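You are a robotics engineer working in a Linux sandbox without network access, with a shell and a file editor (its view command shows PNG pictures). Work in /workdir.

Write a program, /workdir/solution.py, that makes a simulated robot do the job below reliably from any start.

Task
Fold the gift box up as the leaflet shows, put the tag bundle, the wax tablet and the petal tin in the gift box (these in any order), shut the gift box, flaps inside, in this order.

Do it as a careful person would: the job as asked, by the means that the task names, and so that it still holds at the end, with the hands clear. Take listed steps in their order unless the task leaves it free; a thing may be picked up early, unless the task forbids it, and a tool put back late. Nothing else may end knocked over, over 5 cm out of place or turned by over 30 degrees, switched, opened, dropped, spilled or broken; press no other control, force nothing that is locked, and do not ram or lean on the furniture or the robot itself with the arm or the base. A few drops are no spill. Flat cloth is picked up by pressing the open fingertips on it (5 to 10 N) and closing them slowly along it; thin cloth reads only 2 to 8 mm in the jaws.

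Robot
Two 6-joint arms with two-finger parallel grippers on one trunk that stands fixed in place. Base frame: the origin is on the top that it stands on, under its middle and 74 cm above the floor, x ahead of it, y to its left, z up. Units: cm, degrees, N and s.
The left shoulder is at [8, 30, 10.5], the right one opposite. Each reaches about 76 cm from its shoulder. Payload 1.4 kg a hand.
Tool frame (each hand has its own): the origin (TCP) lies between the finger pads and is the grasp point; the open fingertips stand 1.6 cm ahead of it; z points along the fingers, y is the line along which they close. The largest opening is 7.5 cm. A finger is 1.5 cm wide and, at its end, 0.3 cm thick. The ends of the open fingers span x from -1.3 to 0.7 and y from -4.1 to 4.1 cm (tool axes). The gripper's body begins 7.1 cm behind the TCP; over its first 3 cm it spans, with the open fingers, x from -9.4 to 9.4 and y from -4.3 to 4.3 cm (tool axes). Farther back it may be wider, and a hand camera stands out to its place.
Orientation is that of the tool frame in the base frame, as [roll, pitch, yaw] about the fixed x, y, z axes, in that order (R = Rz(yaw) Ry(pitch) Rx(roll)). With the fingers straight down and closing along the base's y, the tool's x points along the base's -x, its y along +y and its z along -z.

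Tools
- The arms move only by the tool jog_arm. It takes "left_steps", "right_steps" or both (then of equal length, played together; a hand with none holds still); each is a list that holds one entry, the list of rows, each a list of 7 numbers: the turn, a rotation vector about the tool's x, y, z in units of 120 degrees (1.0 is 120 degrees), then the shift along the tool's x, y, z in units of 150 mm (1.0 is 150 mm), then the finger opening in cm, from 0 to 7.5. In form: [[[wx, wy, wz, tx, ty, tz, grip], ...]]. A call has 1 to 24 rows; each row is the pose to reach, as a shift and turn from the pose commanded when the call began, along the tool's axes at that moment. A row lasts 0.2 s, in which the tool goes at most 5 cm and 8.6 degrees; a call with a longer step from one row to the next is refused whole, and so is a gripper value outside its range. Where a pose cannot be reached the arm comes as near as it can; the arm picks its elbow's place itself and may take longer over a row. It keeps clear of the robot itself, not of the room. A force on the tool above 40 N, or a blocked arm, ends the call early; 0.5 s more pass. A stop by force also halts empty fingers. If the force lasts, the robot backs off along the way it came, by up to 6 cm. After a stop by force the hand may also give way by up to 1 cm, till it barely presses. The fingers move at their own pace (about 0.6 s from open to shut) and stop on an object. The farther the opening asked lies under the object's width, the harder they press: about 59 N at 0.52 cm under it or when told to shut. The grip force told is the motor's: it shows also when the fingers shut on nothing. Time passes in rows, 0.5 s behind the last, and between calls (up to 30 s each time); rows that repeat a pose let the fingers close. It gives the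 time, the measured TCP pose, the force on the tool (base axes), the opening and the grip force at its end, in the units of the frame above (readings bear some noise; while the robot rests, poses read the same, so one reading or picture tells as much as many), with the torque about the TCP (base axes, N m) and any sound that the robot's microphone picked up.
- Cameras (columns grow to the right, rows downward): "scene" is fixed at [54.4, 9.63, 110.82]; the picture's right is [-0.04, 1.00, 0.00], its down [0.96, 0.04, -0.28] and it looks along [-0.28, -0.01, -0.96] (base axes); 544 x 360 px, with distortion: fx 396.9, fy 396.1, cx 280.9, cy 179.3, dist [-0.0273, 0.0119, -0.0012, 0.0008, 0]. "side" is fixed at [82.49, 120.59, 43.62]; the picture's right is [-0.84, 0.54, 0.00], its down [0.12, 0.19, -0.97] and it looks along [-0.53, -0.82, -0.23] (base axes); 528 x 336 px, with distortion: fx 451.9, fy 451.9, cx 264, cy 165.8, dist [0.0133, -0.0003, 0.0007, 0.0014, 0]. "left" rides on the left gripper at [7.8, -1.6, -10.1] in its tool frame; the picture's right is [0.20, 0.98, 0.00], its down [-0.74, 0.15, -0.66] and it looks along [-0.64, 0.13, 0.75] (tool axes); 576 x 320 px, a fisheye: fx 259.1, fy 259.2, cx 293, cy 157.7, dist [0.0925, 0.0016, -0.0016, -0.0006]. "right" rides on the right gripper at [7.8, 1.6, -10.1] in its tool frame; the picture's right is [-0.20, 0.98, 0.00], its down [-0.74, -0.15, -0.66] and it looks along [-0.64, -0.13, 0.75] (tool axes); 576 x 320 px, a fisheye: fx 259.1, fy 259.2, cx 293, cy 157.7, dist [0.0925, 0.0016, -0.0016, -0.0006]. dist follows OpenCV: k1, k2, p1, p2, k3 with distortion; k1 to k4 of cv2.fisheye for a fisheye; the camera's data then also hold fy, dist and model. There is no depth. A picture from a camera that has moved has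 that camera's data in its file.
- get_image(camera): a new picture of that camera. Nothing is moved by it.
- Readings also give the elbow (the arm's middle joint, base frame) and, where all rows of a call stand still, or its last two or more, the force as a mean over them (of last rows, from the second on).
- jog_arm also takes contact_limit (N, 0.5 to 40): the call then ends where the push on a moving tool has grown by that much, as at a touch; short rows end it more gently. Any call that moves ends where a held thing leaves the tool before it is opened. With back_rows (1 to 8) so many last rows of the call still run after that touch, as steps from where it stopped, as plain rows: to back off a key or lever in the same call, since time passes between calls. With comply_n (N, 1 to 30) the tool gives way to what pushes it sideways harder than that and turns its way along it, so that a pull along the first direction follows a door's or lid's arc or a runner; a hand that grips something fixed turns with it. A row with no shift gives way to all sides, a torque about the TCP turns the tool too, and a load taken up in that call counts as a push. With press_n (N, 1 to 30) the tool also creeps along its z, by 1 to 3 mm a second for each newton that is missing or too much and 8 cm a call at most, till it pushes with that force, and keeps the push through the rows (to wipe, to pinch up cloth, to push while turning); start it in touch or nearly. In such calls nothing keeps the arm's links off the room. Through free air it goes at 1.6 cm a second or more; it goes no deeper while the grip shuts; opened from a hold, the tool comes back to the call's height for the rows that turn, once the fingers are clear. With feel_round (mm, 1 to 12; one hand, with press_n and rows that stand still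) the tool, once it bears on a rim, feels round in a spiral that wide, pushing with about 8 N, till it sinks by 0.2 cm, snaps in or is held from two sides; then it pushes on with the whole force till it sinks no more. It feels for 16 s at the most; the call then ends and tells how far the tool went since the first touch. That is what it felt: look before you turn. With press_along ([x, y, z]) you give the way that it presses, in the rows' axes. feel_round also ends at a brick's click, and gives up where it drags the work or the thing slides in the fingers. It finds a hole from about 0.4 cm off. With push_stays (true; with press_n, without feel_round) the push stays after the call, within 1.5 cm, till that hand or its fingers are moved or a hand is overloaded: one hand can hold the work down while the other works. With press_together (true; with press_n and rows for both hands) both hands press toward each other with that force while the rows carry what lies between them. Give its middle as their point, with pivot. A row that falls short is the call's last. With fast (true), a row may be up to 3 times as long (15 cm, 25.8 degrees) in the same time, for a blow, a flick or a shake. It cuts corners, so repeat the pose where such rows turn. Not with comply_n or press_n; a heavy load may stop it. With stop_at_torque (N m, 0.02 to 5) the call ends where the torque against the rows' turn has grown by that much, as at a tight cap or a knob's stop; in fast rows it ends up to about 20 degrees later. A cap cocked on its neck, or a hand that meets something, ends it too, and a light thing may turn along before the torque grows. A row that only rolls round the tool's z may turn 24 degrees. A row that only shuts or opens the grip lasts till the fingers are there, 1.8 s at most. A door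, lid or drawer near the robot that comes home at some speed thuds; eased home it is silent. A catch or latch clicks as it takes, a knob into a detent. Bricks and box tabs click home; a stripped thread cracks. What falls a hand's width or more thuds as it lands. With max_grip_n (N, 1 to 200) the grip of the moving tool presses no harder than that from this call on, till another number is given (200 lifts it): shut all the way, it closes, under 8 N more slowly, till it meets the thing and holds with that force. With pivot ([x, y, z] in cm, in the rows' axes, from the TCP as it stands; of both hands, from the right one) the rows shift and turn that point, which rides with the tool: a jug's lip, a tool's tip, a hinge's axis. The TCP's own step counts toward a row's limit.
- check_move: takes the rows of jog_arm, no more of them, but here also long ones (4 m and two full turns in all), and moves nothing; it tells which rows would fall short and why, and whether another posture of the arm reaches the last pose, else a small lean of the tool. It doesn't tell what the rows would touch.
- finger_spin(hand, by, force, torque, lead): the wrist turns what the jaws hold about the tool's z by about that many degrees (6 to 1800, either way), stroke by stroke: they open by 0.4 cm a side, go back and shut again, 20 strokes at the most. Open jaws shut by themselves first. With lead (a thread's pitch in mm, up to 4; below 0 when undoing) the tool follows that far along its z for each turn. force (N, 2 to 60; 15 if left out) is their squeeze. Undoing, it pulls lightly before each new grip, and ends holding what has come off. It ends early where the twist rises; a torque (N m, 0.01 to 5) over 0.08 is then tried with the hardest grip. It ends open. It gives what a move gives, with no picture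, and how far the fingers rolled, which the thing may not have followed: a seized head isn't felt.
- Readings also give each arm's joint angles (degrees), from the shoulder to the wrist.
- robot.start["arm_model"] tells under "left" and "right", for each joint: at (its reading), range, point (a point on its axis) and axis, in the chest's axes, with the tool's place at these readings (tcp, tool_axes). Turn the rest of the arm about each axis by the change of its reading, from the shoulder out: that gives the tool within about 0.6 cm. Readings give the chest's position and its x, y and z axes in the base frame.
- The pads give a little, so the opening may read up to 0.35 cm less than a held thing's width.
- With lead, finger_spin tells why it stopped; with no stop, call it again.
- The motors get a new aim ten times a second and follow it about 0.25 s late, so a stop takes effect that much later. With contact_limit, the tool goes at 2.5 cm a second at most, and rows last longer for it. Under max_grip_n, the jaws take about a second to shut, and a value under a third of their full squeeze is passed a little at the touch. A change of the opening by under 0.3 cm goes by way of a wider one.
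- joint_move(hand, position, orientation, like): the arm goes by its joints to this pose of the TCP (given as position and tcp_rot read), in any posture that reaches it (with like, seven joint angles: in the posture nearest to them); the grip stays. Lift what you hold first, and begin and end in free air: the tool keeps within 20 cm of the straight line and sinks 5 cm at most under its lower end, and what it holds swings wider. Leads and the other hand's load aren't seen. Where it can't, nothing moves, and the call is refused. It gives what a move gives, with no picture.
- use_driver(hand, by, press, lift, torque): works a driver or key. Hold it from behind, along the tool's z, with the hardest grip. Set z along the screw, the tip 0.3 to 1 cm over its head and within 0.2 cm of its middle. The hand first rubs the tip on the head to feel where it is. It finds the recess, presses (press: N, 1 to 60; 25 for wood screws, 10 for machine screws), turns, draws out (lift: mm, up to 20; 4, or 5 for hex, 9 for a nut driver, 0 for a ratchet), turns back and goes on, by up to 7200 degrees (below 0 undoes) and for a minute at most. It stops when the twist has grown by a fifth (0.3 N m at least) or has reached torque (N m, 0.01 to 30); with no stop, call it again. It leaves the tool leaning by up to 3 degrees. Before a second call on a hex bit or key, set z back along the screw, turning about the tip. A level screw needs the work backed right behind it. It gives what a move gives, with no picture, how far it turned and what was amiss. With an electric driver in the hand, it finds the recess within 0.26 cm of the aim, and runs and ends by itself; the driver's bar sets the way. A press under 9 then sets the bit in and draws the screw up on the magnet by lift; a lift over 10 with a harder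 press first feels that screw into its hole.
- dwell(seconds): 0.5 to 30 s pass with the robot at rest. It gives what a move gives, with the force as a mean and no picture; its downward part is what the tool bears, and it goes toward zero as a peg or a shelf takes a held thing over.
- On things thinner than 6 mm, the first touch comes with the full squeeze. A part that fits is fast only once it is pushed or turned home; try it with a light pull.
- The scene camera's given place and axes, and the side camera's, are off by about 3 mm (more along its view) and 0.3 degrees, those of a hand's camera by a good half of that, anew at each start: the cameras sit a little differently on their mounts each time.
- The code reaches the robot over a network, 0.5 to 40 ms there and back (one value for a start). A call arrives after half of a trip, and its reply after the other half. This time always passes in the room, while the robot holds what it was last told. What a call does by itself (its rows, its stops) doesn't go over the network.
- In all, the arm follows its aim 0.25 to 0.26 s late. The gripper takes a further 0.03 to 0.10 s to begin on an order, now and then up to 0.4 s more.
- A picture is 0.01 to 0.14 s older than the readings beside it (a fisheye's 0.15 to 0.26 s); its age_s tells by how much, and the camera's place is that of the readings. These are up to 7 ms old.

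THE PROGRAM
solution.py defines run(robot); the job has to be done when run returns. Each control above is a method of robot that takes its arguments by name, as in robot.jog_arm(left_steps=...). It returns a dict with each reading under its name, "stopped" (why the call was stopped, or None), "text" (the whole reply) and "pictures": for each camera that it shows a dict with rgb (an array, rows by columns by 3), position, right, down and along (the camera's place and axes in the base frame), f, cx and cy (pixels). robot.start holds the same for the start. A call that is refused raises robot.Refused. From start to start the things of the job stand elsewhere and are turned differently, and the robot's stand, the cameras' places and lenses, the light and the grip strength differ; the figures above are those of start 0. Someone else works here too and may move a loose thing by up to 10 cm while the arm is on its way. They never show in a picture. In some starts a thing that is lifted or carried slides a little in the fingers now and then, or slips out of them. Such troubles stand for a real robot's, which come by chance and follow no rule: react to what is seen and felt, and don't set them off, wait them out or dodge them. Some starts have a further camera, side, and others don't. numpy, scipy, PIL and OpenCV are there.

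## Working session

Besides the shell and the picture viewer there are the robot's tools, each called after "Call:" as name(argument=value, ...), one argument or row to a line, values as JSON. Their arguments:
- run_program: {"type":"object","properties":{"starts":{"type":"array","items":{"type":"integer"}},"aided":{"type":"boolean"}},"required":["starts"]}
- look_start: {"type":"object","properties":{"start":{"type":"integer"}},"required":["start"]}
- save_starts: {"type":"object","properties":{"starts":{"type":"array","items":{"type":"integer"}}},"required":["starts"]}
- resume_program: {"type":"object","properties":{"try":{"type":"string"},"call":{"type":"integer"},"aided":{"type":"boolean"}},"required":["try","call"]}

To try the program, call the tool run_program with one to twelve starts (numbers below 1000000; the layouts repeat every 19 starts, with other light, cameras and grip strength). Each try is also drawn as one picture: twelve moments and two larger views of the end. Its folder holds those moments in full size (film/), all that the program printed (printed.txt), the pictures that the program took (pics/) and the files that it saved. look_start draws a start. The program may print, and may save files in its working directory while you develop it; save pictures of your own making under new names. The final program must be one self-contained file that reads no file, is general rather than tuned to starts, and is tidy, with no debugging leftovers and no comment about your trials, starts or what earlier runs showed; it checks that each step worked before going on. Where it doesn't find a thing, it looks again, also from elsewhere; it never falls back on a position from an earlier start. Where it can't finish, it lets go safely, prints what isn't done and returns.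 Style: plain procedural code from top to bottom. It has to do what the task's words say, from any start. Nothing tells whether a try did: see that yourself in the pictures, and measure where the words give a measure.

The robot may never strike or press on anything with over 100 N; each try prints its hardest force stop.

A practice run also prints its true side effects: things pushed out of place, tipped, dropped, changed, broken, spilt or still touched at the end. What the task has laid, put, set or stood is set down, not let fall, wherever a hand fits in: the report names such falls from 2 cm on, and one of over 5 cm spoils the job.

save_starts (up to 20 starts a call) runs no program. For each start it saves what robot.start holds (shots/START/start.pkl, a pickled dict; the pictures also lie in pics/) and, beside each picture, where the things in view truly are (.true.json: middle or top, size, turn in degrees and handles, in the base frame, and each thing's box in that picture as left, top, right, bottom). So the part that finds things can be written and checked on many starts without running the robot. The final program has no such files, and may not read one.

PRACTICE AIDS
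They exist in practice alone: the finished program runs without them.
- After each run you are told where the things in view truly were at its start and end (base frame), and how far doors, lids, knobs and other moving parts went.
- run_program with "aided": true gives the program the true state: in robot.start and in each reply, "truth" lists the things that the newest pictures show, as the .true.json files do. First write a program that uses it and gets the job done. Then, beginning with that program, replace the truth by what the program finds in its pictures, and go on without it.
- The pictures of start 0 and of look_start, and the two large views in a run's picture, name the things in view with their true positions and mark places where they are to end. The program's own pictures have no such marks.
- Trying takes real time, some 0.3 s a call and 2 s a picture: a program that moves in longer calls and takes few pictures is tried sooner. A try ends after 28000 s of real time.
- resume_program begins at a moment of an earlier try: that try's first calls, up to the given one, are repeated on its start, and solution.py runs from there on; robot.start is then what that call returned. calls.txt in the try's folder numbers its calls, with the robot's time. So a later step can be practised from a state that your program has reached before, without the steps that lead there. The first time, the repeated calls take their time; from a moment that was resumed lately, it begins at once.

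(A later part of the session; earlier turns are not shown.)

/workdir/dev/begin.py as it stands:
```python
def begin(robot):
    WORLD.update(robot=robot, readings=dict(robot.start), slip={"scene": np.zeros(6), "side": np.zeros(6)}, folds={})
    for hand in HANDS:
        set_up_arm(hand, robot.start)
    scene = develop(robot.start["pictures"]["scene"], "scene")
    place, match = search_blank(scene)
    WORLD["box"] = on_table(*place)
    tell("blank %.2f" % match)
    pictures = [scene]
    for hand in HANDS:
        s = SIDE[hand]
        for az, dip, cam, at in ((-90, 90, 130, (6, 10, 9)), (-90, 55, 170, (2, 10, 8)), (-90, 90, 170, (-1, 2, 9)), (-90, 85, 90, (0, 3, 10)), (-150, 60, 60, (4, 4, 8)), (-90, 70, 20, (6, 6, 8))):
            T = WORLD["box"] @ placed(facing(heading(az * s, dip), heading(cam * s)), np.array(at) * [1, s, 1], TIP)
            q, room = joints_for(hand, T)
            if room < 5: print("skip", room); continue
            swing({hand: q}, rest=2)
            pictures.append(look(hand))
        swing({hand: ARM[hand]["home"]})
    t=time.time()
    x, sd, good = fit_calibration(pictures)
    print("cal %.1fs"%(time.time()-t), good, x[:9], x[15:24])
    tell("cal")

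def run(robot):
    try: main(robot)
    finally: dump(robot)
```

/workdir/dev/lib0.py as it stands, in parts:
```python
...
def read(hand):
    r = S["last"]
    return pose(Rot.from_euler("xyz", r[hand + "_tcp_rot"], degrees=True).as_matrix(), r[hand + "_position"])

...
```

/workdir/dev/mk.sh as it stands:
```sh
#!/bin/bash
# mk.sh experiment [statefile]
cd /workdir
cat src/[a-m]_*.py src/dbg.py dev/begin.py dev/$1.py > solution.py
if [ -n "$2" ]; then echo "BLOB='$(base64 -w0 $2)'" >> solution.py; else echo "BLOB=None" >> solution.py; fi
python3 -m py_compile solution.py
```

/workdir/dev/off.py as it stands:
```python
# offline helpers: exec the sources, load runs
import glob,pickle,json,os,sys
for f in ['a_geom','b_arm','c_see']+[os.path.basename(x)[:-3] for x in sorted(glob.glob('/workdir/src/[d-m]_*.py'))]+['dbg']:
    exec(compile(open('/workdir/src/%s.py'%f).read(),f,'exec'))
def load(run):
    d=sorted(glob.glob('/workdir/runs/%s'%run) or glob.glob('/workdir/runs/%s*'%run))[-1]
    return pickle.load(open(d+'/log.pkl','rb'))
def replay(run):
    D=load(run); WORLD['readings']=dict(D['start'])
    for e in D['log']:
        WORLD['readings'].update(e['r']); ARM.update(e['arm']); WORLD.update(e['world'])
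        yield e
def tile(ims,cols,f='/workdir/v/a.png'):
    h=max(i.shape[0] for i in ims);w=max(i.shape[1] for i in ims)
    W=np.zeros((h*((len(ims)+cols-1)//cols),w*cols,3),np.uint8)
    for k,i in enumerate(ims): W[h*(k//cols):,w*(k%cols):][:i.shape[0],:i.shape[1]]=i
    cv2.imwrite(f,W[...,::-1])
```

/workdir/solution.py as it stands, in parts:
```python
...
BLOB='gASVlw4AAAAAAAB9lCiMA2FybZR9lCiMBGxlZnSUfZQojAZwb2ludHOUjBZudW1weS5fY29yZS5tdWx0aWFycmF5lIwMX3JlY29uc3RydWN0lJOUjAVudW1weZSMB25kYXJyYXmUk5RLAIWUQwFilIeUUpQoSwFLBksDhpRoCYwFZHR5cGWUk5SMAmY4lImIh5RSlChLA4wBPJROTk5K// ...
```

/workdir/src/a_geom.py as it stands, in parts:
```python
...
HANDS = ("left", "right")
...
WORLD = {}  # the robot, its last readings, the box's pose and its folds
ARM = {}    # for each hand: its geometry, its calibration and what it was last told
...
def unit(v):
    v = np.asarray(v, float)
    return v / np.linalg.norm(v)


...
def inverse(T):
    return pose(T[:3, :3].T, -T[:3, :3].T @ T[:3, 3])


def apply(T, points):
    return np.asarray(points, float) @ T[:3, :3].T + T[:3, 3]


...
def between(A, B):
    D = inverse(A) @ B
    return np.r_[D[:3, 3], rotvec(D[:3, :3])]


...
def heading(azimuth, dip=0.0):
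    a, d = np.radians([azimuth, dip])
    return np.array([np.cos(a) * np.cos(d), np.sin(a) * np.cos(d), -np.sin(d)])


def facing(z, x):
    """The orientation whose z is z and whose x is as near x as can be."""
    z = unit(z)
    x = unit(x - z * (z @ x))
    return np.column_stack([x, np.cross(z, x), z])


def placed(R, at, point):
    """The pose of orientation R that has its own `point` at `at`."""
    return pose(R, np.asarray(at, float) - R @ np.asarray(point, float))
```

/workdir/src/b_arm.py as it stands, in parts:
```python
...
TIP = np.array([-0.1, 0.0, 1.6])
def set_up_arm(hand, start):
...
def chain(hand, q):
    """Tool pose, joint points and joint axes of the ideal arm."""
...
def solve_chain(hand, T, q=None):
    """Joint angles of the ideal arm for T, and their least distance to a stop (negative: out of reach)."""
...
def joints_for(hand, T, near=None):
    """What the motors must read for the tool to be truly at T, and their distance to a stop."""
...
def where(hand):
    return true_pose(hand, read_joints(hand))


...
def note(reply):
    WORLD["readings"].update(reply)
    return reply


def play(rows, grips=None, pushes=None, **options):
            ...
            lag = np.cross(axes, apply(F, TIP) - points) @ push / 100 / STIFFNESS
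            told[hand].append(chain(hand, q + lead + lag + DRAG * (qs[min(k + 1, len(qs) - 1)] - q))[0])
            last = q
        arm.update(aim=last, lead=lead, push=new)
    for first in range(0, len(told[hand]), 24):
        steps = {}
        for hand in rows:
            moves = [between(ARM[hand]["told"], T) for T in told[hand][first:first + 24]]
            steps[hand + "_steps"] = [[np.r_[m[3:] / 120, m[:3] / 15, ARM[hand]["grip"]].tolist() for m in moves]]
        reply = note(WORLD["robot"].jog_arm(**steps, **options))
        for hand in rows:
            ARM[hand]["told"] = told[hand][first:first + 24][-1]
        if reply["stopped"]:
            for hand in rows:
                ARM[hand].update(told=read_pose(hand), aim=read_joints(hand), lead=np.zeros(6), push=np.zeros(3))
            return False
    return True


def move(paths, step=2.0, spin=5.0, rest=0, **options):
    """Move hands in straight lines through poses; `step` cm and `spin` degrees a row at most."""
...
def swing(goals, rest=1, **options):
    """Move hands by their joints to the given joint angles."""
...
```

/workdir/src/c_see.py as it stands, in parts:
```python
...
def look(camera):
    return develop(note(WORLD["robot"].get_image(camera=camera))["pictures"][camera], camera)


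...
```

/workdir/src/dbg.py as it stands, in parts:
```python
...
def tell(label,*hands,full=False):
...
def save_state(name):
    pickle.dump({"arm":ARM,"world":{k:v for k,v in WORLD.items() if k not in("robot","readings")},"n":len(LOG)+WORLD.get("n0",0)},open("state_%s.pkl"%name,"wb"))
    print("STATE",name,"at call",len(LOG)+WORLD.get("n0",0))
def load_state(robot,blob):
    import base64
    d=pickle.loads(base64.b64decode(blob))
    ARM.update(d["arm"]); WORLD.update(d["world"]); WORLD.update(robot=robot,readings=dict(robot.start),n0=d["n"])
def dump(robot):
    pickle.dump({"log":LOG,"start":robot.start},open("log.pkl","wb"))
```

Call:
resume_program(
  try="006_start0",
  call=28,
  aided=true,
)

```text
start 0: the program ran to its end; ended at 127 s after 29 calls; force stops 1, the hardest at 40 N; side effects: gift box is still touched; picture: runs/007_start0/film.png
truly, at the start (base frame, cm): gift box middle [18.3, 0.5, 0.2], turned 89.0 degrees; tag bundle middle [12.6, -19.4, 0.8], turned -97.0 degrees; gift box inside top [18.2, 0.5, 0.3], turned 89.0 degrees; wax tablet middle [27.2, -32.1, 0.8], turned 33.0 degrees; petal tin middle [31.2, 24.4, 0.9], turned -63.0 degrees; gift box right front ear middle [27.2, 11.7, 0.2], turned to -0.0 degrees (shut 90.0, open 0.0); gift box left front ear middle [26.8, -10.9, 0.2], turned to -0.0 degrees (shut 90.0, open 0.0); gift box right side middle [18.5, 11.8, 0.2], turned to 0.0 degrees (shut 90.0, open 0.0); gift box left side middle [18.1, -10.8, 0.2], turned to 0.0 degrees (shut 90.0, open 0.0); gift box inner wall middle [31.7, 0.3, 0.2], turned to 0.0 degrees (shut 90.0, open 0.0); gift box wall top middle [29.2, 0.3, 0.2], turned to -0.0 degrees (shut 90.0, open 0.0); gift box front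 wall middle [26.8, 0.4, 0.2], turned to -0.0 degrees (shut 90.0, open 0.0); gift box right back ear middle [10.2, 12.0, 0.2], turned to 0.0 degrees (shut 90.0, open 0.0); gift box left back ear middle [9.8, -10.6, 0.2], turned to 0.0 degrees (shut 90.0, open 0.0); gift box back wall middle [9.9, 0.7, 0.2], turned to -0.0 degrees (shut 90.0, open 0.0); gift box right lid wing middle [1.9, 11.1, 0.2], turned to 0.0 degrees (shut 90.0, open 0.0)
truly, at the end (base frame, cm): gift box middle [18.1, -0.4, 0.2], turned 89.0 degrees; tag bundle middle [12.6, -19.4, 0.8], turned -97.0 degrees; gift box inside top [18.0, -0.4, 0.3], turned 89.0 degrees; wax tablet middle [27.2, -32.1, 0.8], turned 33.0 degrees; petal tin middle [31.2, 24.4, 0.9], turned -63.0 degrees; gift box right side middle [18.4, 10.9, 0.2], turned to 0.1 degrees (shut 90.0, open 0.0); gift box left side middle [17.8, -11.7, 0.2], turned to 0.1 degrees (shut 90.0, open 0.0); gift box back wall middle [9.7, -0.2, 0.2], turned to 0.0 degrees (shut 90.0, open 0.0); gift box front wall middle [26.5, -0.6, 0.2], turned to 0.0 degrees (shut 90.0, open 0.0); gift box right back ear middle [10.0, 11.1, 0.2], turned to 0.0 degrees (shut 90.0, open 0.0); gift box right front ear middle [27.0, 10.7, 0.2], turned to 0.0 degrees (shut 90.0, open 0.0); gift box left back ear middle [9.5, -11.5, 0.2], turned to 0.1 degrees (shut 90.0, open 0.0); gift box left front ear middle [26.5, -11.9, 0.2], turned to -0.0 degrees (shut 90.0, open 0.0); gift box wall top middle [29.0, -0.6, 0.2], turned to -0.0 degrees (shut 90.0, open 0.0); gift box inner wall middle [31.5, -0.7, 0.2], turned to -0.0 degrees (shut 90.0, open 0.0); gift box lid middle [1.8, 0.0, 0.2], turned to -0.0 degrees (shut 90.0, open 0.0)
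truly, parts that move: gift box right front ear turns from 90 (shut) to 0 (open) degrees: -0 at the start, -0 to -0 on the way, 0 at the end; gift box left front ear turns from 90 (shut) to 0 (open) degrees: -0 at the start, -0 to -0 on the way, -0 at the end; gift box right side turns from 90 (shut) to 0 (open) degrees: 0 at the start, 0 to 0.4 on the way, 0.1 at the end; gift box left side turns from 90 (shut) to 0 (open) degrees: 0 at the start, 0 to 0.1 on the way, 0.1 at the end; gift box inner wall turns from 90 (shut) to 0 (open) degrees: 0 at the start, 0 to 0 on the way, -0 at the end; gift box wall top turns from 90 (shut) to 0 (open) degrees: -0 at the start, -0 to -0 on the way, -0 at the end; gift box front wall turns from 90 (shut) to 0 (open) degrees: -0 at the start, -0 to -0 on the way, 0 at the end; gift box right back ear turns from 90 (shut) to 0 (open) degrees: 0 at the start, 0 to 0 on the way, 0 at the end
[31] hold: box(-0.3 -0.0 -0.1) | r tip(0.2 -4.4 0.3) d(-0.1 -0.4 -0.1) F(-1 0 19)
[33] p: box(-0.3 -0.0 -0.1) | l tip(-0.0 13.3 4.1) d(-0.4 0.0 -0.1) F(0 -0 2)
[34] p0.5: box(-0.3 -0.0 -0.1) | l tip(0.2 13.3 3.6) d(-0.2 0.0 -0.2) F(0 -2 3)
[35] p0: box(-0.3 -0.0 -0.1) | l tip(0.3 13.4 3.4) d(-0.1 0.1 0.1) F(0 2 7)
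[36] v14.5: box(-0.3 -0.0 -0.1) | l tip(0.5 12.6 3.3) d(0.1 0.3 0.1) F(4 6 4)
   [37] ['stopped in row 2 (left hand): the force on the tool passed its limit at 40 N (the readings are from after the stop); the commanded pose is now the measured one']
[37] v13.5: box(-0.3 -0.0 -0.1) | l tip(0.6 11.9 3.4) d(0.0 0.0 0.0) F(-4 -4 2)
[38] v13: box(-0.3 -0.0 -0.1) | l tip(0.8 11.5 3.4) d(0.4 0.7 0.1) F(-2 1 2)
[39] v12.5: box(-0.3 -0.0 -0.1) | l tip(0.8 11.2 3.3) d(0.4 0.9 0.1) F(6 11 8)
[40] v12: box(-0.3 -0.3 -0.5) | l tip(0.8 11.1 3.3) d(0.4 1.0 0.1) F(5 15 12)
[41] v11: box(-0.4 -1.1 -1.1) | l tip(0.8 11.1 3.3) d(0.4 1.3 0.0) F(4 18 15)
[43] a30: box(-0.5 -1.1 -0.7) | l tip(0.6 10.8 4.3) d(0.1 0.6 -0.4) F(-0 2 -3)
[44] back: box(-0.5 -1.1 -0.7)
[45] a60: box(-0.5 -1.1 -0.7) | l tip(0.5 9.8 5.6) d(0.1 0.5 0.0) F(0 1 -4)
[46] back: box(-0.5 -1.1 -0.7)
[47] a90: box(-0.5 -1.1 -0.8) | l tip(0.4 8.5 6.0) d(-0.1 0.5 0.0) F(-0 3 -2)
[48] back: box(-0.5 -1.0 -0.8)
[49] a120: box(-0.5 -1.0 -0.7) | l tip(0.3 7.1 5.4) d(-0.2 0.5 -0.2) F(0 2 3)
[51] back: box(-0.5 -1.0 -0.7)
[52] a150: box(-0.5 -1.0 -0.5) | l tip(0.5 6.3 4.5) d(-0.1 0.5 -0.2) F(1 2 3)
[53] back: box(-0.5 -1.0 -0.6)
[54] 5s: box(-0.5 -1.0 -0.6)
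[55] 25s: box(-0.5 -0.9 -0.5)
```

```bash
cd /workdir; cat > dev/e5.py <<'EOF'
def main(robot):
    load_state(robot,BLOB)
    B=WORLD["box"]
    H=lambda z: B@placed(facing(heading(90,55),heading(-120)),[0,-6,z],TIP)
    swing({'right':joints_for('right',H(5))[0]},grips={'right':0})
    move({'right':H(0.4)},step=1); move({'right':H(0.4)},rest=2,pushes={'right':[0,0,-14]}); tell('hold','right')
    pt=[0,3.75,1.6]
    P=lambda v,z,el=70: B@placed(facing(heading(-90,el),heading(180)),[0,v,z],pt)
    h='left'
    at=lambda: apply(inverse(B)@where(h),pt)
    swing({h:joints_for(h,P(14,7))[0]})
    move({h:P(14,1)}); tell('p',h)
    move({h:P(14,0)},step=0.4); tell('p0',h); z0=at()[2]; print(at())
    for v in (13.7,13.4,13.1):
        move({h:P(v,z0)},step=0.2); tell('v%g %s'%(v,at()),h)
    move({h:P(13.1,z0)},rest=2,pushes={h:[0,-3,0]}); tell('push %s'%at(),h)
    for v,z in ((13.1,0.5),(13,1),(12.7,1.8)):
        move({h:P(v,z0+z)},step=0.2); tell('z%g %s'%(z,at()),h)
    look('left')
    move({h:P(14.5,z0+1.8)},step=0.5,pushes={h:[0,0,0]}); tell('off',h)
EOF
dev/mk.sh e5 runs/006_start0/state_cal.pkl
```

```text
(no output)
```

Call:
resume_program(
  try="006_start0",
  call=28,
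  aided=true,
)

```text
start 0: the program ran to its end; ended at 77 s after 15 calls; force stops 0; side effects: gift box is still touched; picture: runs/008_start0/film.png
truly, at the start (base frame, cm): gift box middle [18.3, 0.5, 0.2], turned 89.0 degrees; tag bundle middle [12.6, -19.4, 0.8], turned -97.0 degrees; gift box inside top [18.2, 0.5, 0.3], turned 89.0 degrees; wax tablet middle [27.2, -32.1, 0.8], turned 33.0 degrees; petal tin middle [31.2, 24.4, 0.9], turned -63.0 degrees; gift box right front ear middle [27.2, 11.7, 0.2], turned to -0.0 degrees (shut 90.0, open 0.0); gift box left front ear middle [26.8, -10.9, 0.2], turned to -0.0 degrees (shut 90.0, open 0.0); gift box right side middle [18.5, 11.8, 0.2], turned to 0.0 degrees (shut 90.0, open 0.0); gift box left side middle [18.1, -10.8, 0.2], turned to 0.0 degrees (shut 90.0, open 0.0); gift box inner wall middle [31.7, 0.3, 0.2], turned to 0.0 degrees (shut 90.0, open 0.0); gift box wall top middle [29.2, 0.3, 0.2], turned to -0.0 degrees (shut 90.0, open 0.0); gift box front wall middle [26.8, 0.4, 0.2], turned to -0.0 degrees (shut 90.0, open 0.0); gift box right back ear middle [10.2, 12.0, 0.2], turned to 0.0 degrees (shut 90.0, open 0.0); gift box left back ear middle [9.8, -10.6, 0.2], turned to 0.0 degrees (shut 90.0, open 0.0); gift box back wall middle [9.9, 0.7, 0.2], turned to -0.0 degrees (shut 90.0, open 0.0); gift box right lid wing middle [1.9, 11.1, 0.2], turned to 0.0 degrees (shut 90.0, open 0.0)
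truly, at the end (base frame, cm): gift box middle [18.3, 0.7, 0.2], turned 89.0 degrees; tag bundle middle [12.6, -19.4, 0.8], turned -97.0 degrees; gift box inside top [18.1, 0.7, 0.3], turned 89.0 degrees; wax tablet middle [27.2, -32.1, 0.8], turned 33.0 degrees; petal tin middle [31.2, 24.4, 0.9], turned -63.0 degrees; gift box left side middle [18.1, -10.6, 0.2], turned to 0.1 degrees (shut 90.0, open 0.0); gift box right side middle [18.5, 12.1, 0.2], turned to 0.4 degrees (shut 90.0, open 0.0); gift box right back ear middle [10.1, 12.2, 0.2], turned to 0.0 degrees (shut 90.0, open 0.0); gift box left back ear middle [9.8, -10.4, 0.2], turned to 0.1 degrees (shut 90.0, open 0.0); gift box left front ear middle [26.8, -10.7, 0.2], turned to 0.0 degrees (shut 90.0, open 0.0); gift box right front ear middle [27.1, 11.9, 0.2], turned to -0.0 degrees (shut 90.0, open 0.0); gift box front wall middle [26.7, 0.6, 0.2], turned to 0.0 degrees (shut 90.0, open 0.0); gift box back wall middle [9.9, 0.9, 0.2], turned to 0.1 degrees (shut 90.0, open 0.0); gift box wall top middle [29.2, 0.6, 0.2], turned to -0.0 degrees (shut 90.0, open 0.0); gift box inner wall middle [31.7, 0.6, 0.2], turned to -0.0 degrees (shut 90.0, open 0.0); gift box left lid wing middle [1.6, -9.3, 0.2], turned to 0.0 degrees (shut 90.0, open 0.0)
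truly, parts that move: gift box right front ear turns from 90 (shut) to 0 (open) degrees: -0 at the start, -0 to -0 on the way, -0 at the end; gift box left front ear turns from 90 (shut) to 0 (open) degrees: -0 at the start, -0 to -0 on the way, 0 at the end; gift box right side turns from 90 (shut) to 0 (open) degrees: 0 at the start, 0 to 0.4 on the way, 0.4 at the end; gift box left side turns from 90 (shut) to 0 (open) degrees: 0 at the start, 0 to 0.1 on the way, 0.1 at the end; gift box inner wall turns from 90 (shut) to 0 (open) degrees: 0 at the start, 0 to 0 on the way, -0 at the end; gift box wall top turns from 90 (shut) to 0 (open) degrees: -0 at the start, -0 to -0 on the way, -0 at the end; gift box front wall turns from 90 (shut) to 0 (open) degrees: -0 at the start, -0 to -0 on the way, 0 at the end; gift box right back ear turns from 90 (shut) to 0 (open) degrees: 0 at the start, 0 to 0 on the way, 0 at the end
   [31] ["right hand out of reach, approached as far as the arm can: row 2 (row 2: the arm would meet the robot's body; short by 0.7 cm and 2.0 degrees)"]
[31] hold: box(-0.3 0.2 0.1) | r tip(0.2 -6.2 0.4) d(-0.1 -0.0 0.1) F(1 0 13)
[33] p: box(-0.3 0.2 0.1) | l tip(0.2 10.4 2.1) d(-0.2 0.2 -0.2) F(0 0 2)
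[34] p0: box(-0.3 0.2 0.1) | l tip(0.5 10.3 1.4) d(0.0 0.0 0.1) F(0 -1 6)
[ 0.04 14.    0.08]
[35] v13.7 [-0.1  13.85  0.13]: box(-0.3 0.2 0.1) | l tip(0.3 10.2 1.4) d(-0.1 0.2 0.0) F(-3 6 3)
[36] v13.4 [-0.12 13.82  0.13]: box(-0.3 0.2 0.2) | l tip(0.3 10.1 1.4) d(-0.2 0.4 -0.0) F(-4 6 3)
[37] v13.1 [-0.14 13.82  0.11]: box(-0.3 0.2 0.2) | l tip(0.3 10.1 1.3) d(-0.2 0.7 -0.1) F(-2 8 4)
[38] push [-0.16 13.33  0.16]: box(-0.3 0.2 0.2) | l tip(0.3 9.6 1.4) d(-0.2 0.2 0.0) F(-1 6 4)
[39] z0.5 [-0.11 12.45  0.83]: box(-0.3 0.2 0.2) | l tip(0.4 8.8 2.2) d(-0.1 -0.6 0.3) F(0 0 -4)
[40] z1 [ 0.39 11.79  1.38]: box(-0.3 0.2 0.2) | l tip(0.8 8.1 2.8) d(0.3 -1.1 0.5) F(0 1 -4)
[41] z1.8 [ 0.54 11.36  2.15]: box(-0.3 0.2 0.2) | l tip(1.0 7.7 3.6) d(0.5 -1.2 0.5) F(0 1 -3)
[43] off: box(-0.3 0.2 0.2) | l tip(0.3 10.5 3.3) d(-0.2 -0.3 0.1) F(3 -4 1)
```

```bash
cd /workdir; cat > dev/e6.py <<'EOF'
import re
def probe(hand,poses):
    ms=[between(ARM[hand]["told"],T) for T in poses]
    r=WORLD["robot"].check_move(**{hand+"_steps":[[np.r_[m[3:]/120,m[:3]/15,ARM[hand]["grip"]].tolist() for m in ms]]})
    m=re.search(r"\(row (\d+): ([^;]*); short by ([\d.]+)",r["text"])
    return (int(m[1])-1,m[2],float(m[3])) if m else (len(poses),r["text"],0)
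def main(robot):
    WORLD.update(robot=robot, readings=dict(robot.start), slip={"scene": np.zeros(6), "side": np.zeros(6)}, folds={})
    for hand in HANDS: set_up_arm(hand, robot.start)
    rng=np.random.default_rng(0); out=[]
    swing({'right':np.array([-30,20,80,70,90,0.])},grips={'right':0})
    swing({'left':ARM['left']['home']},grips={'left':0})
    h='left'; t0=time.time()
    while len(out)<500 and time.time()-t0<420:
        R=facing(heading(rng.uniform(-200,40),rng.uniform(15,90)),heading(rng.uniform(0,360)))
        p0=np.array([rng.uniform(22,35),rng.uniform(-5,15),rng.uniform(0,16)])
        p1=np.array([rng.uniform(-8,14),rng.uniform(-12,30),p0[2]])
        poses=[placed(R,p,TIP) for p in np.linspace(p0,p1,20)]
        q,room=solve_chain(h,poses[0])
        if room<8 or apply(poses[0],[7.8,0,-10.1])[2]<1: continue
        pre=[chain(h,x)[0] for x in np.linspace(ARM[h]['home'],q,5)[1:4]]
        try: k,why,short=probe(h,pre+poses)
        except robot.Refused as e: print(e); continue
        out.append((poses,k-3,why,short))
    pickle.dump(out,open('probe.pkl','wb'))
    import collections; print(len(out),collections.Counter(o[2] for o in out))
EOF
dev/mk.sh e6
```

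```text
(no output)
```

Call:
run_program(
  starts=[12],
  aided=true,
)

```text
start 12: the program ran to its end; ended at 11 s after 502 calls; force stops 0; side effects: none; picture: runs/009_start12/film.png
truly, at the start (base frame, cm): gift box middle [24.0, 2.7, 0.2], turned 124.0 degrees; tag bundle middle [46.6, -12.0, 0.8], turned -105.0 degrees; gift box inside top [23.8, 2.6, 0.3], turned 124.0 degrees; wax tablet middle [34.7, -14.6, 0.8], turned -45.0 degrees; petal tin middle [-0.7, 21.2, 0.9], turned 75.0 degrees; gift box right front ear middle [24.9, 16.9, 0.2], turned to -0.0 degrees (shut 90.0, open 0.0); gift box inner wall middle [35.1, 10.1, 0.2], turned to -0.0 degrees (shut 90.0, open 0.0); gift box wall top middle [33.1, 8.7, 0.2], turned to -0.0 degrees (shut 90.0, open 0.0); gift box front wall middle [31.0, 7.4, 0.2], turned to -0.0 degrees (shut 90.0, open 0.0); gift box left back ear middle [23.3, -11.3, 0.2], turned to 0.0 degrees (shut 90.0, open 0.0); gift box left side middle [30.2, -6.7, 0.2], turned to 0.0 degrees (shut 90.0, open 0.0); gift box left front ear middle [37.4, -1.9, 0.2], turned to -0.0 degrees (shut 90.0, open 0.0); gift box left lid wing middle [15.8, -15.0, 0.2], turned to 0.0 degrees (shut 90.0, open 0.0); gift box right side middle [17.7, 12.1, 0.2], turned to 0.0 degrees (shut 90.0, open 0.0); gift box back wall middle [17.0, -1.9, 0.2], turned to -0.0 degrees (shut 90.0, open 0.0); gift box right back ear middle [10.8, 7.5, 0.2], turned to 0.0 degrees (shut 90.0, open 0.0)
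truly, at the end (base frame, cm): gift box middle [24.0, 2.7, 0.2], turned 124.0 degrees; tag bundle middle [46.6, -12.0, 0.8], turned -105.0 degrees; gift box inside top [23.8, 2.6, 0.3], turned 124.0 degrees; wax tablet middle [34.7, -14.6, 0.8], turned -45.0 degrees; petal tin middle [-0.7, 21.2, 0.9], turned 75.0 degrees; gift box right front ear middle [24.9, 16.9, 0.2], turned to -0.0 degrees (shut 90.0, open 0.0); gift box inner wall middle [35.1, 10.1, 0.2], turned to -0.0 degrees (shut 90.0, open 0.0); gift box wall top middle [33.1, 8.7, 0.2], turned to -0.0 degrees (shut 90.0, open 0.0); gift box front wall middle [31.0, 7.4, 0.2], turned to -0.0 degrees (shut 90.0, open 0.0); gift box left back ear middle [23.3, -11.3, 0.2], turned to 0.0 degrees (shut 90.0, open 0.0); gift box left side middle [30.2, -6.7, 0.2], turned to 0.0 degrees (shut 90.0, open 0.0); gift box right side middle [17.7, 12.1, 0.2], turned to 0.0 degrees (shut 90.0, open 0.0); gift box left lid wing middle [15.8, -15.0, 0.2], turned to 0.0 degrees (shut 90.0, open 0.0); gift box left front ear middle [37.4, -1.9, 0.2], turned to -0.0 degrees (shut 90.0, open 0.0); gift box right back ear middle [10.8, 7.5, 0.2], turned to 0.0 degrees (shut 90.0, open 0.0); gift box back wall middle [17.0, -1.9, 0.2], turned to -0.0 degrees (shut 90.0, open 0.0)
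truly, parts that move: gift box right front ear turns from 90 (shut) to 0 (open) degrees: -0 at the start, -0 to -0 on the way, -0 at the end; gift box inner wall turns from 90 (shut) to 0 (open) degrees: -0 at the start, -0 to -0 on the way, -0 at the end; gift box wall top turns from 90 (shut) to 0 (open) degrees: -0 at the start, -0 to -0 on the way, -0 at the end; gift box front wall turns from 90 (shut) to 0 (open) degrees: -0 at the start, -0 to -0 on the way, -0 at the end; gift box left back ear turns from 90 (shut) to 0 (open) degrees: 0 at the start, 0 to 0 on the way, 0 at the end; gift box left side turns from 90 (shut) to 0 (open) degrees: 0 at the start, 0 to 0 on the way, 0 at the end; gift box left front ear turns from 90 (shut) to 0 (open) degrees: -0 at the start, -0 to -0 on the way, -0 at the end; gift box left lid wing turns from 90 (shut) to 0 (open) degrees: 0 at the start, 0 to 0 on the way, 0 at the end
   [1] ['the right forearm leant on something, up to 32 N', 'stopped in row 7 (right hand): the arm was blocked (forearm on something outside); the commanded pose is now the measured one']
   [2] ['the right forearm leant on something, up to 6 N']
500 Counter({"the arm would meet the robot's body": 257, 'every row is in reach': 118, 'joint 6 at its end (1 is at the shoulder)': 68, 'joint 4 at its end (1 is at the shoulder)': 42, 'joint 3 at its end (1 is at the shoulder)': 10, 'joint 2 at its end (1 is at the shoulder)': 4, 'joint 4, 6 at its end (1 is at the shoulder)': 1})
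```

```bash
cd /workdir; cat > dev/t.py <<'EOF'
exec(open('dev/off.py').read())
for e in replay('009'): break
out=pickle.load(open('runs/009_start12/probe.pkl','rb'))
h='left'
def parts(T):
    q,_=solve_chain(h,T); F,p,a=chain(h,q)
    return dict(tip=apply(T,TIP),cam=apply(T,[7.8,-1.6,-10.1]),heel=apply(T,[-9,0,-5.5]),body=apply(T,[-4.4,0,-8]),wrist=p[4],j5=p[3])
names=['tip','cam','heel','body','wrist','j5']
ims={n:np.full((500,500,3),255,np.uint8) for n in names}
X=lambda p:(int((p[1]+15)*10),int((p[0]+15)*10))
for n in names:
    for a in range(-10,40,10): cv2.line(ims[n],X([a,-15]),X([a,35]),(200,200,200)); cv2.line(ims[n],X([-15,a]),X([35,a]),(200,200,200))
    cv2.circle(ims[n],X([0,0]),40,(0,0,0)); cv2.circle(ims[n],X([6,30]),35,(0,0,0)); cv2.putText(ims[n],n,(5,20),0,0.7,(0,0,0))
for poses,k,why,short in out:
    for T in poses[:max(k,0)][-8:]:
        for n,p in parts(T).items(): cv2.circle(ims[n],X(p),1,(0,160,0),-1)
for poses,k,why,short in out:
    if 'body' in why and k>0:
        for n,p in parts(poses[k]).items(): cv2.circle(ims[n],X(p),3,(255,0,int(np.clip(poses[k][2,3]*14,0,255))),-1)
tile(list(ims.values()),3)
EOF
python3 dev/t.py
```

```text
(no output)
```

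View /workdir/v/a.png

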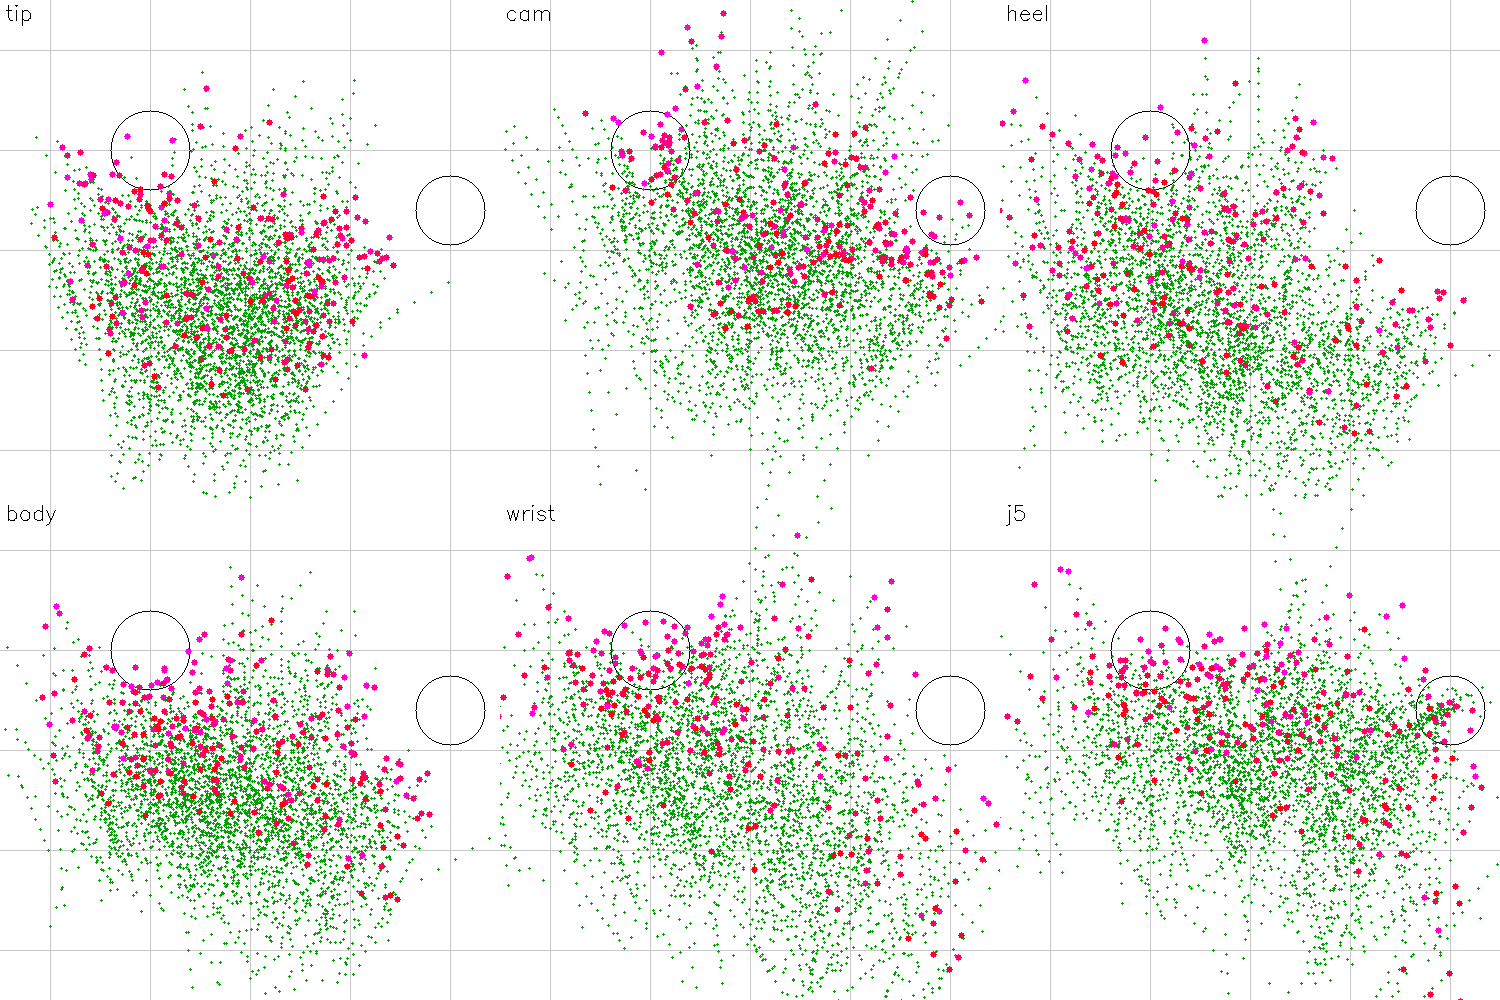

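```bash
cd /workdir; cat > dev/t.py <<'EOF'
exec(open('dev/off.py').read())
for e in replay('009'): break
out=pickle.load(open('runs/009_start12/probe.pkl','rb'))
h='left'
def seg(P,a,b):
    a=np.array(a,float);b=np.array(b,float); t=np.clip((P-a)@(b-a)/((b-a)@(b-a)),0,1); return np.linalg.norm(P-a-t[:,None]*(b-a),axis=1)
def feats(T):
    q,_=solve_chain(h,T); F,p,a=chain(h,q)
    L=[('tip',[0,0,1.2],.5),('f',[-1.5,0,-2],2),('cam',[7.8,-1.6,-10.1],1.7),('heel',[-8,0,-5.5],2.2),('b0',[-1,0,-6],2.5)]+[('b',[x,y,-8],1.5) for x in (-8,-0.5) for y in (-3,3)]+[('m',[-4.4,0,z],3) for z in (-11,-14,-18)]
    P=[apply(T,l[1]) for l in L]; n=[l[0] for l in L]; r=[l[2] for l in L]
    P+=[p[4]+1.5*unit(p[4]-apply(T,[-4.4,0,-16.7])),p[3]]; n+=['w','j5']; r+=[3.5,3.7]
    P=np.array(P); r=np.array(r)
    d1=np.minimum(seg(P,[0,0,0],[0,0,5])-3.8,seg(P,[0,0,8],[-9,0,45])-1.5)-r
    d2=np.minimum(seg(P,[6,30,0],p[1])-4,seg(P,p[1],p[2])-3)-r
    return d1.min(),n[d1.argmin()],d2.min(),n[d2.argmin()],P[2],P[0],q
bad=[];good=[]
for poses,k,why,short in out:
    if 'body' in why and k>0: bad.append(feats(poses[k]))
    if k>1: good.append(feats(poses[min(k,20)-1]))
print('good mast',np.sort([g[0] for g in good])[:20].round(1)); print('good own',np.sort([g[2] for g in good])[:20].round(1))
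import collections
print('bad mast',np.percentile([b[0] for b in bad if b[0]<4],[0,10,50,75,90,100]),collections.Counter(b[1] for b in bad if b[0]<4))
print('bad own',np.percentile([b[2] for b in bad if b[2]<4],[0,10,50,75,90,100]),collections.Counter(b[3] for b in bad if b[2]<4))
u=[b for b in bad if b[0]>2.5 and b[2]>2.5]; print(len(u),len(bad))
for b in u[:30]: print('%.1f %s %.1f %s'%b[:4],'cam',b[4].round(1),'tip',b[5].round(1),b[6].round(0))
EOF
python3 dev/t.py
```

```text
good mast [-1.1 -1.  -0.8 -0.7 -0.7 -0.7 -0.7 -0.6 -0.6 -0.5 -0.5 -0.4 -0.4 -0.3 -0.3 -0.3 -0.3 -0.3 -0.2 -0.2]
good own [0.2 0.2 0.2 0.2 0.3 0.3 0.5 0.6 0.6 0.7 0.7 0.7 0.7 0.8 0.8 0.8 0.9 0.9 0.9 0.9]
bad mast [-3.1  -1.69 -0.33  0.4   0.9   3.88] Counter({'w': 43, 'cam': 38, 'b': 27, 'm': 27, 'heel': 10, 'f': 7, 'tip': 6, 'b0': 1})
bad own [-1.68 -0.34  0.58  1.12  2.36  3.95] Counter({'cam': 60, 'b': 23, 'm': 9, 'j5': 5, 'f': 2, 'b0': 1})
12 256
10.3 w 4.5 cam cam [10.4 19.2  6.6] tip [23.6 15.6  4.4] [ 75.  -9. 142.  39. 144.  23.]
2.9 f 4.6 cam cam [ 7.4 18.9  7.1] tip [3.1 6.8 2.1] [133. -25. 163.   9. 132. -35.]
16.0 tip 3.6 j5 cam [10.9 19.4  4.2] tip [18.6  8.   3.7] [ 22. -22. 169. -16.  33.  13.]
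2.5 w 6.7 b cam [15.6 18.9 16.8] tip [18.5 17.2  3.4] [ 93.   2. 141.  58. 126. -47.]
14.1 cam 4.1 cam cam [ 4.5 19.   7. ] tip [17.2 14.7  3.6] [ 68. -51. 158.  37. 114.  38.]
7.7 tip 3.7 b cam [15.4  7.  13.8] tip [8.  8.9 2.3] [ 38. -10. 155.  46.  47. 114.]
9.8 w 3.2 b cam [-1.7 20.5 12.8] tip [ 6.8 18.1  2.1] [ 81. -21. 143.  62.  97.  46.]
7.7 w 5.8 cam cam [ 7.8 17.6  4.4] tip [21.1 14.8  2.3] [ 80.  -4. 142.  43. 142.  39.]
3.6 heel 3.2 cam cam [ 7.5 19.8  6.6] tip [0.1 8.8 2.8] [ 93. -35. 154.  29.  68. -32.]
8.0 tip 5.3 cam cam [10.5 18.6  6. ] tip [10.9  5.8  0.8] [ 51.  -7. 146.  23.  47. -12.]
4.7 w 5.7 cam cam [10.6 18.1  6.6] tip [19.8  8.3  3. ] [ 88. -10. 146.  21. 136.  -5.]
3.9 w 4.8 cam cam [11.1 19.8  4. ] tip [22.6 12.6  1.6] [ 86.   2. 148.  21. 150.   5.]
```

```bash
cd /workdir; cat > dev/e7.py <<'EOF'
def main(robot):
    begin(robot); save_state('cal')
    B=WORLD["box"]
    H=lambda z: B@placed(facing(heading(60,70),heading(-140)),[1,-6,z],TIP)
    swing({'right':joints_for('right',H(5))[0]},grips={'right':0})
    move({'right':H(0.4)},step=1); move({'right':H(0.4)},rest=2,pushes={'right':[0,0,-14]}); tell('hold','right')
    h='left'
    P=lambda u,z,v=6: B@placed(facing(heading(-90,25),heading(180)),[u,v,z],[0.5,3.75,1.6])
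    swing({h:joints_for(h,P(18,7))[0]})
    move({h:[P(18,-2.2),P(14,-2.2)]},step=1); tell('p',h); look('side')
    for u,z in ((14,-1),(14,0),(13.5,1),(13,2)):
        move({h:P(u,z)},step=0.5); tell('z%g'%z,h)
    look('side')
    move({h:P(14,-2.2)},step=0.5); tell('down')
    move({h:[P(13,1.5),P(9.5,1)]},step=0.5); tell('in',h)
    for a in (45,90,120,150):
        r=3.2
        arc=[P(6.25+r*np.cos(np.radians(b)),r*np.sin(np.radians(b))-0.2) for b in range(30,a+1,15)]
        move({h:arc},step=0.7,rest=1); tell('a%g'%a,h)
        if a==120: look('side')
        move({h:arc[::-1]+[P(10,0.6),P(14,0.6),P(14,-2)]},step=0.7); tell('back')
    note(robot.dwell(seconds=5)); tell('5s')
    note(robot.dwell(seconds=30)); tell('35s')
    look('side')
EOF
dev/mk.sh e7
```

```text
(no output)
```

Call:
run_program(
  starts=[12],
  aided=true,
)

```text
start 12: the program crashed; ended at 95 s after 43 calls; force stops 0; side effects: gift box is still touched; picture: runs/010_start12/film.png
truly, at the start (base frame, cm): gift box middle [24.0, 2.7, 0.2], turned 124.0 degrees; tag bundle middle [46.6, -12.0, 0.8], turned -105.0 degrees; gift box inside top [23.8, 2.6, 0.3], turned 124.0 degrees; wax tablet middle [34.7, -14.6, 0.8], turned -45.0 degrees; petal tin middle [-0.7, 21.2, 0.9], turned 75.0 degrees; gift box right front ear middle [24.9, 16.9, 0.2], turned to -0.0 degrees (shut 90.0, open 0.0); gift box inner wall middle [35.1, 10.1, 0.2], turned to -0.0 degrees (shut 90.0, open 0.0); gift box wall top middle [33.1, 8.7, 0.2], turned to -0.0 degrees (shut 90.0, open 0.0); gift box front wall middle [31.0, 7.4, 0.2], turned to -0.0 degrees (shut 90.0, open 0.0); gift box left back ear middle [23.3, -11.3, 0.2], turned to 0.0 degrees (shut 90.0, open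 0.0); gift box left side middle [30.2, -6.7, 0.2], turned to 0.0 degrees (shut 90.0, open 0.0); gift box left front ear middle [37.4, -1.9, 0.2], turned to -0.0 degrees (shut 90.0, open 0.0); gift box left lid wing middle [15.8, -15.0, 0.2], turned to 0.0 degrees (shut 90.0, open 0.0); gift box right side middle [17.7, 12.1, 0.2], turned to 0.0 degrees (shut 90.0, open 0.0); gift box back wall middle [17.0, -1.9, 0.2], turned to -0.0 degrees (shut 90.0, open 0.0); gift box right back ear middle [10.8, 7.5, 0.2], turned to 0.0 degrees (shut 90.0, open 0.0)
truly, at the end (base frame, cm): gift box middle [23.1, 1.8, 0.2], turned 129.0 degrees; tag bundle middle [46.6, -12.0, 0.8], turned -105.0 degrees; gift box inside top [23.0, 1.7, 0.3], turned 129.0 degrees; wax tablet middle [34.7, -14.6, 0.8], turned -45.0 degrees; petal tin middle [-0.7, 21.2, 0.9], turned 75.0 degrees; gift box left side middle [30.2, -7.0, 0.2], turned to 0.1 degrees (shut 90.0, open 0.0); gift box inner wall middle [32.5, 9.5, 4.1], turned to 1.3 degrees (shut 90.0, open 0.0); gift box wall top middle [31.0, 8.2, 2.7], turned to 1.4 degrees (shut 90.0, open 0.0); gift box front wall middle [29.4, 6.9, 1.3], turned to 32.9 degrees (shut 90.0, open 0.0); gift box left front ear middle [36.9, -1.5, 0.2], turned to 0.0 degrees (shut 90.0, open 0.0); gift box right front ear middle [22.7, 16.0, 0.2], turned to -0.0 degrees (shut 90.0, open 0.0); gift box left back ear middle [23.7, -12.2, 0.2], turned to 0.1 degrees (shut 90.0, open 0.0); gift box back wall middle [16.5, -3.5, 0.2], turned to 0.1 degrees (shut 90.0, open 0.0); gift box right side middle [16.0, 10.6, 0.2], turned to 0.0 degrees (shut 90.0, open 0.0); gift box left lid wing middle [16.7, -16.6, 0.2], turned to 0.0 degrees (shut 90.0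, open 0.0); gift box lid middle [10.4, -8.5, 0.2], turned to -0.1 degrees (shut 90.0, open 0.0)
truly, parts that move: gift box right front ear turns from 90 (shut) to 0 (open) degrees: -0 at the start, -0 to -0 on the way, -0 at the end; gift box inner wall turns from 90 (shut) to 0 (open) degrees: -0 at the start, -0 to 4.4 on the way, 1.3 at the end; gift box wall top turns from 90 (shut) to 0 (open) degrees: -0 at the start, -0 to 6 on the way, 1.4 at the end; gift box front wall turns from 90 (shut) to 0 (open) degrees: -0 at the start, -0 to 69.8 on the way, 32.9 at the end; gift box left back ear turns from 90 (shut) to 0 (open) degrees: 0 at the start, 0 to 0.1 on the way, 0.1 at the end; gift box left side turns from 90 (shut) to 0 (open) degrees: 0 at the start, 0 to 0.1 on the way, 0.1 at the end; gift box left front ear turns from 90 (shut) to 0 (open) degrees: -0 at the start, -0 to -0 on the way, 0 at the end; gift box left lid wing turns from 90 (shut) to 0 (open) degrees: 0 at the start, 0 to 0 on the way, 0 at the end
[0] blank 0.85: box(-0.3 0.5 0.6)
skip 4.009458888104703
skip -27.30290974713472
skip -32.44615657190042
cal 1.5s 1856 [-0.04 -0.15 -0.02  2.47  1.55 -3.56 -0.18  0.14 -0.3 ] [-0.23  0.16  0.04  4.49 -2.29  0.97  0.25 -0.15 -0.41]
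[22] cal: box(-0.1 0.2 0.1)
STATE cal at call 22
[25] hold: box(-0.1 0.2 0.1) | r tip(0.7 -6.0 0.1) d(-0.4 0.2 -0.3) F(-2 -1 16)
[27] p: box(-0.1 0.2 0.1) | l tip(14.4 4.4 1.0) d(-0.3 0.2 -0.2) F(5 -0 -4)
[29] z-1: box(-0.1 0.2 0.1) FW=2 | l tip(14.8 4.2 2.4) d(0.1 -0.0 0.0) F(-1 0 -4)
[30] z0: box(-0.1 0.2 0.1) FW=7 WT=2 IW=1 | l tip(14.7 4.3 3.2) d(-0.0 0.1 -0.2) F(-1 0 -6)
[31] z1: box(-0.1 0.2 0.1) FW=11 WT=4 IW=3 | l tip(14.5 4.4 4.0) d(0.3 0.2 -0.4) F(2 0 -6)
[32] z2: box(-0.1 0.2 0.2) FW=17 WT=6 IW=4 | l tip(14.1 4.4 4.9) d(0.4 0.3 -0.5) F(1 0 -7)
[34] down: box(-0.1 0.2 0.2) FW=4 WT=1 IW=1
[35] in: box(-0.6 0.1 2.0) FW=15 WT=4 | l tip(12.0 4.3 3.7) d(1.2 0.4 -0.7) F(8 2 -3)
[36] a45: box(-0.9 0.0 3.1) FW=28 | l tip(11.5 4.3 4.7) d(1.3 0.4 -0.8) F(7 2 -4)
[37] back: box(-0.8 0.0 3.0) FW=10 WT=1
[38] a90: box(-1.1 -0.0 4.4) FW=56 | l tip(9.4 3.8 6.3) d(1.2 0.0 -0.1) F(8 1 -1)
[39] back: box(-1.1 -0.0 4.5) FW=25
[40] a120: box(-1.3 -0.1 5.4) FW=70 | l tip(8.1 3.4 6.5) d(1.2 -0.4 0.6) F(8 -1 1)
[43] back: box(-1.3 -0.1 5.6) FW=33
Traceback (most recent call last):
  File "solution.py", line 581, in run
    try: main(robot)
         ~~~~^^^^^^^
  File "solution.py", line 602, in main
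    move({h:arc},step=0.7,rest=1); tell('a%g'%a,h)
    ~~~~^^^^^^^^^^^^^^^^^^^^^^^^^
  File "solution.py", line 254, in move
    raise RuntimeError("the %s arm cannot reach a pose" % hand)
RuntimeError: the left arm cannot reach a pose
```

```bash
cd /workdir; cat > dev/mk.sh <<'EOF'
#!/bin/bash
# mk.sh experiment [run call]  -> solution.py (dev build); run+call embed the program state for resume_program
cd /workdir
cat src/[a-m]_*.py src/dbg.py dev/begin.py dev/$1.py > solution.py
if [ -n "$2" ]; then python3 - $2 $3 >> solution.py <<'PY'
import pickle,sys,glob,base64
L=pickle.load(open(sorted(glob.glob('runs/%s'%sys.argv[1]) or glob.glob('runs/%s*'%sys.argv[1]))[-1]+'/log.pkl','rb'))['log']
e=[e for e in L if e['n']==int(sys.argv[2])][0]
print("BLOB='%s'"%base64.b64encode(pickle.dumps({k:e[k] for k in ('arm','world','n')})).decode())
PY
else echo "BLOB=None" >> solution.py; fi
python3 -m py_compile solution.py
EOF
python3 - <<'EOF'
s=open('/workdir/src/b_arm.py').read()
s=s.replace('''ARM[hand]["grip"]].tolist() for m in moves]]
        reply = note(WORLD["robot"].jog_arm(**steps, **options))
        for hand in rows:
            ARM[hand]["told"] = told[hand][first:first + 24][-1]
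''','''ARM[hand]["grip"]].tolist() for m in moves]]
            ARM[hand]["told"] = told[hand][first:first + 24][-1]
        reply = note(WORLD["robot"].jog_arm(**steps, **options))
''')
open('/workdir/src/b_arm.py','w').write(s)
EOF
cat > dev/e7.py <<'EOF'
def main(robot):
    load_state(robot,BLOB)
    B=WORLD["box"]
    H=lambda z: B@placed(facing(heading(30,70),heading(-150)),[-8,-4,z],TIP)
    swing({'right':joints_for('right',H(5))[0]})
    move({'right':H(0.4)},step=1); move({'right':H(0.4)},rest=2,pushes={'right':[0,0,-22]}); tell('hold','right')
    h='left'
    P=lambda u,z,v=3: B@placed(facing(heading(-90,25),heading(180)),[u,v,z],[0.5,3.75,1.6])
    swing({h:joints_for(h,P(18,7))[0]})
    move({h:[P(18,-2.2),P(14,-2.2)]},step=1)
    move({h:[P(14,0),P(13,3),P(11,5),P(8,6)]},step=0.7); tell('up',h)
    move({h:[P(16,5),P(17,10)]}); tell('off')
    P=lambda u,z,v=0: B@placed(facing(heading(180,55),heading(90)),[u,v,z],TIP)
    print(joints_for(h,P(16,6)),joints_for(h,P(2,2)))
    P=lambda u,z,v=0: B@placed(facing(heading(200,60),heading(110)),[u,v,z],TIP)
    swing({h:joints_for(h,P(17,8))[0]},grips={h:0})
    move({h:[P(16,3),P(13,2.5)]},step=1)
    for u,z in ((10,4),(7,5),(5,5),(3.5,4),(2.5,3),(2.2,2),(2,1.2),(2,0.6)):
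        move({h:P(u,z)},step=0.7); tell('%g %g'%(u,z),h)
    look('side')
    move({h:[P(5,6),P(12,8)]}); tell('off',full=True)
    note(robot.dwell(seconds=30)); tell('30s',full=True)
    move({h:[P(11,5),P(7,5),P(5,5),P(3.5,4),P(2.5,3),P(2,0.6)]},step=0.7); tell('again',h,full=True)
    note(robot.dwell(seconds=30)); tell('30s',h,full=True)
    move({h:[P(5,6),P(12,8)]}); tell('off',full=True)
    note(robot.dwell(seconds=30)); tell('30s',full=True)
    look('side')
EOF
dev/mk.sh e7; sed -i '$d' solution.py; echo "BLOB='$(base64 -w0 runs/010_start12/state_cal.pkl)'" >> solution.py
```

```text
(no output)
```

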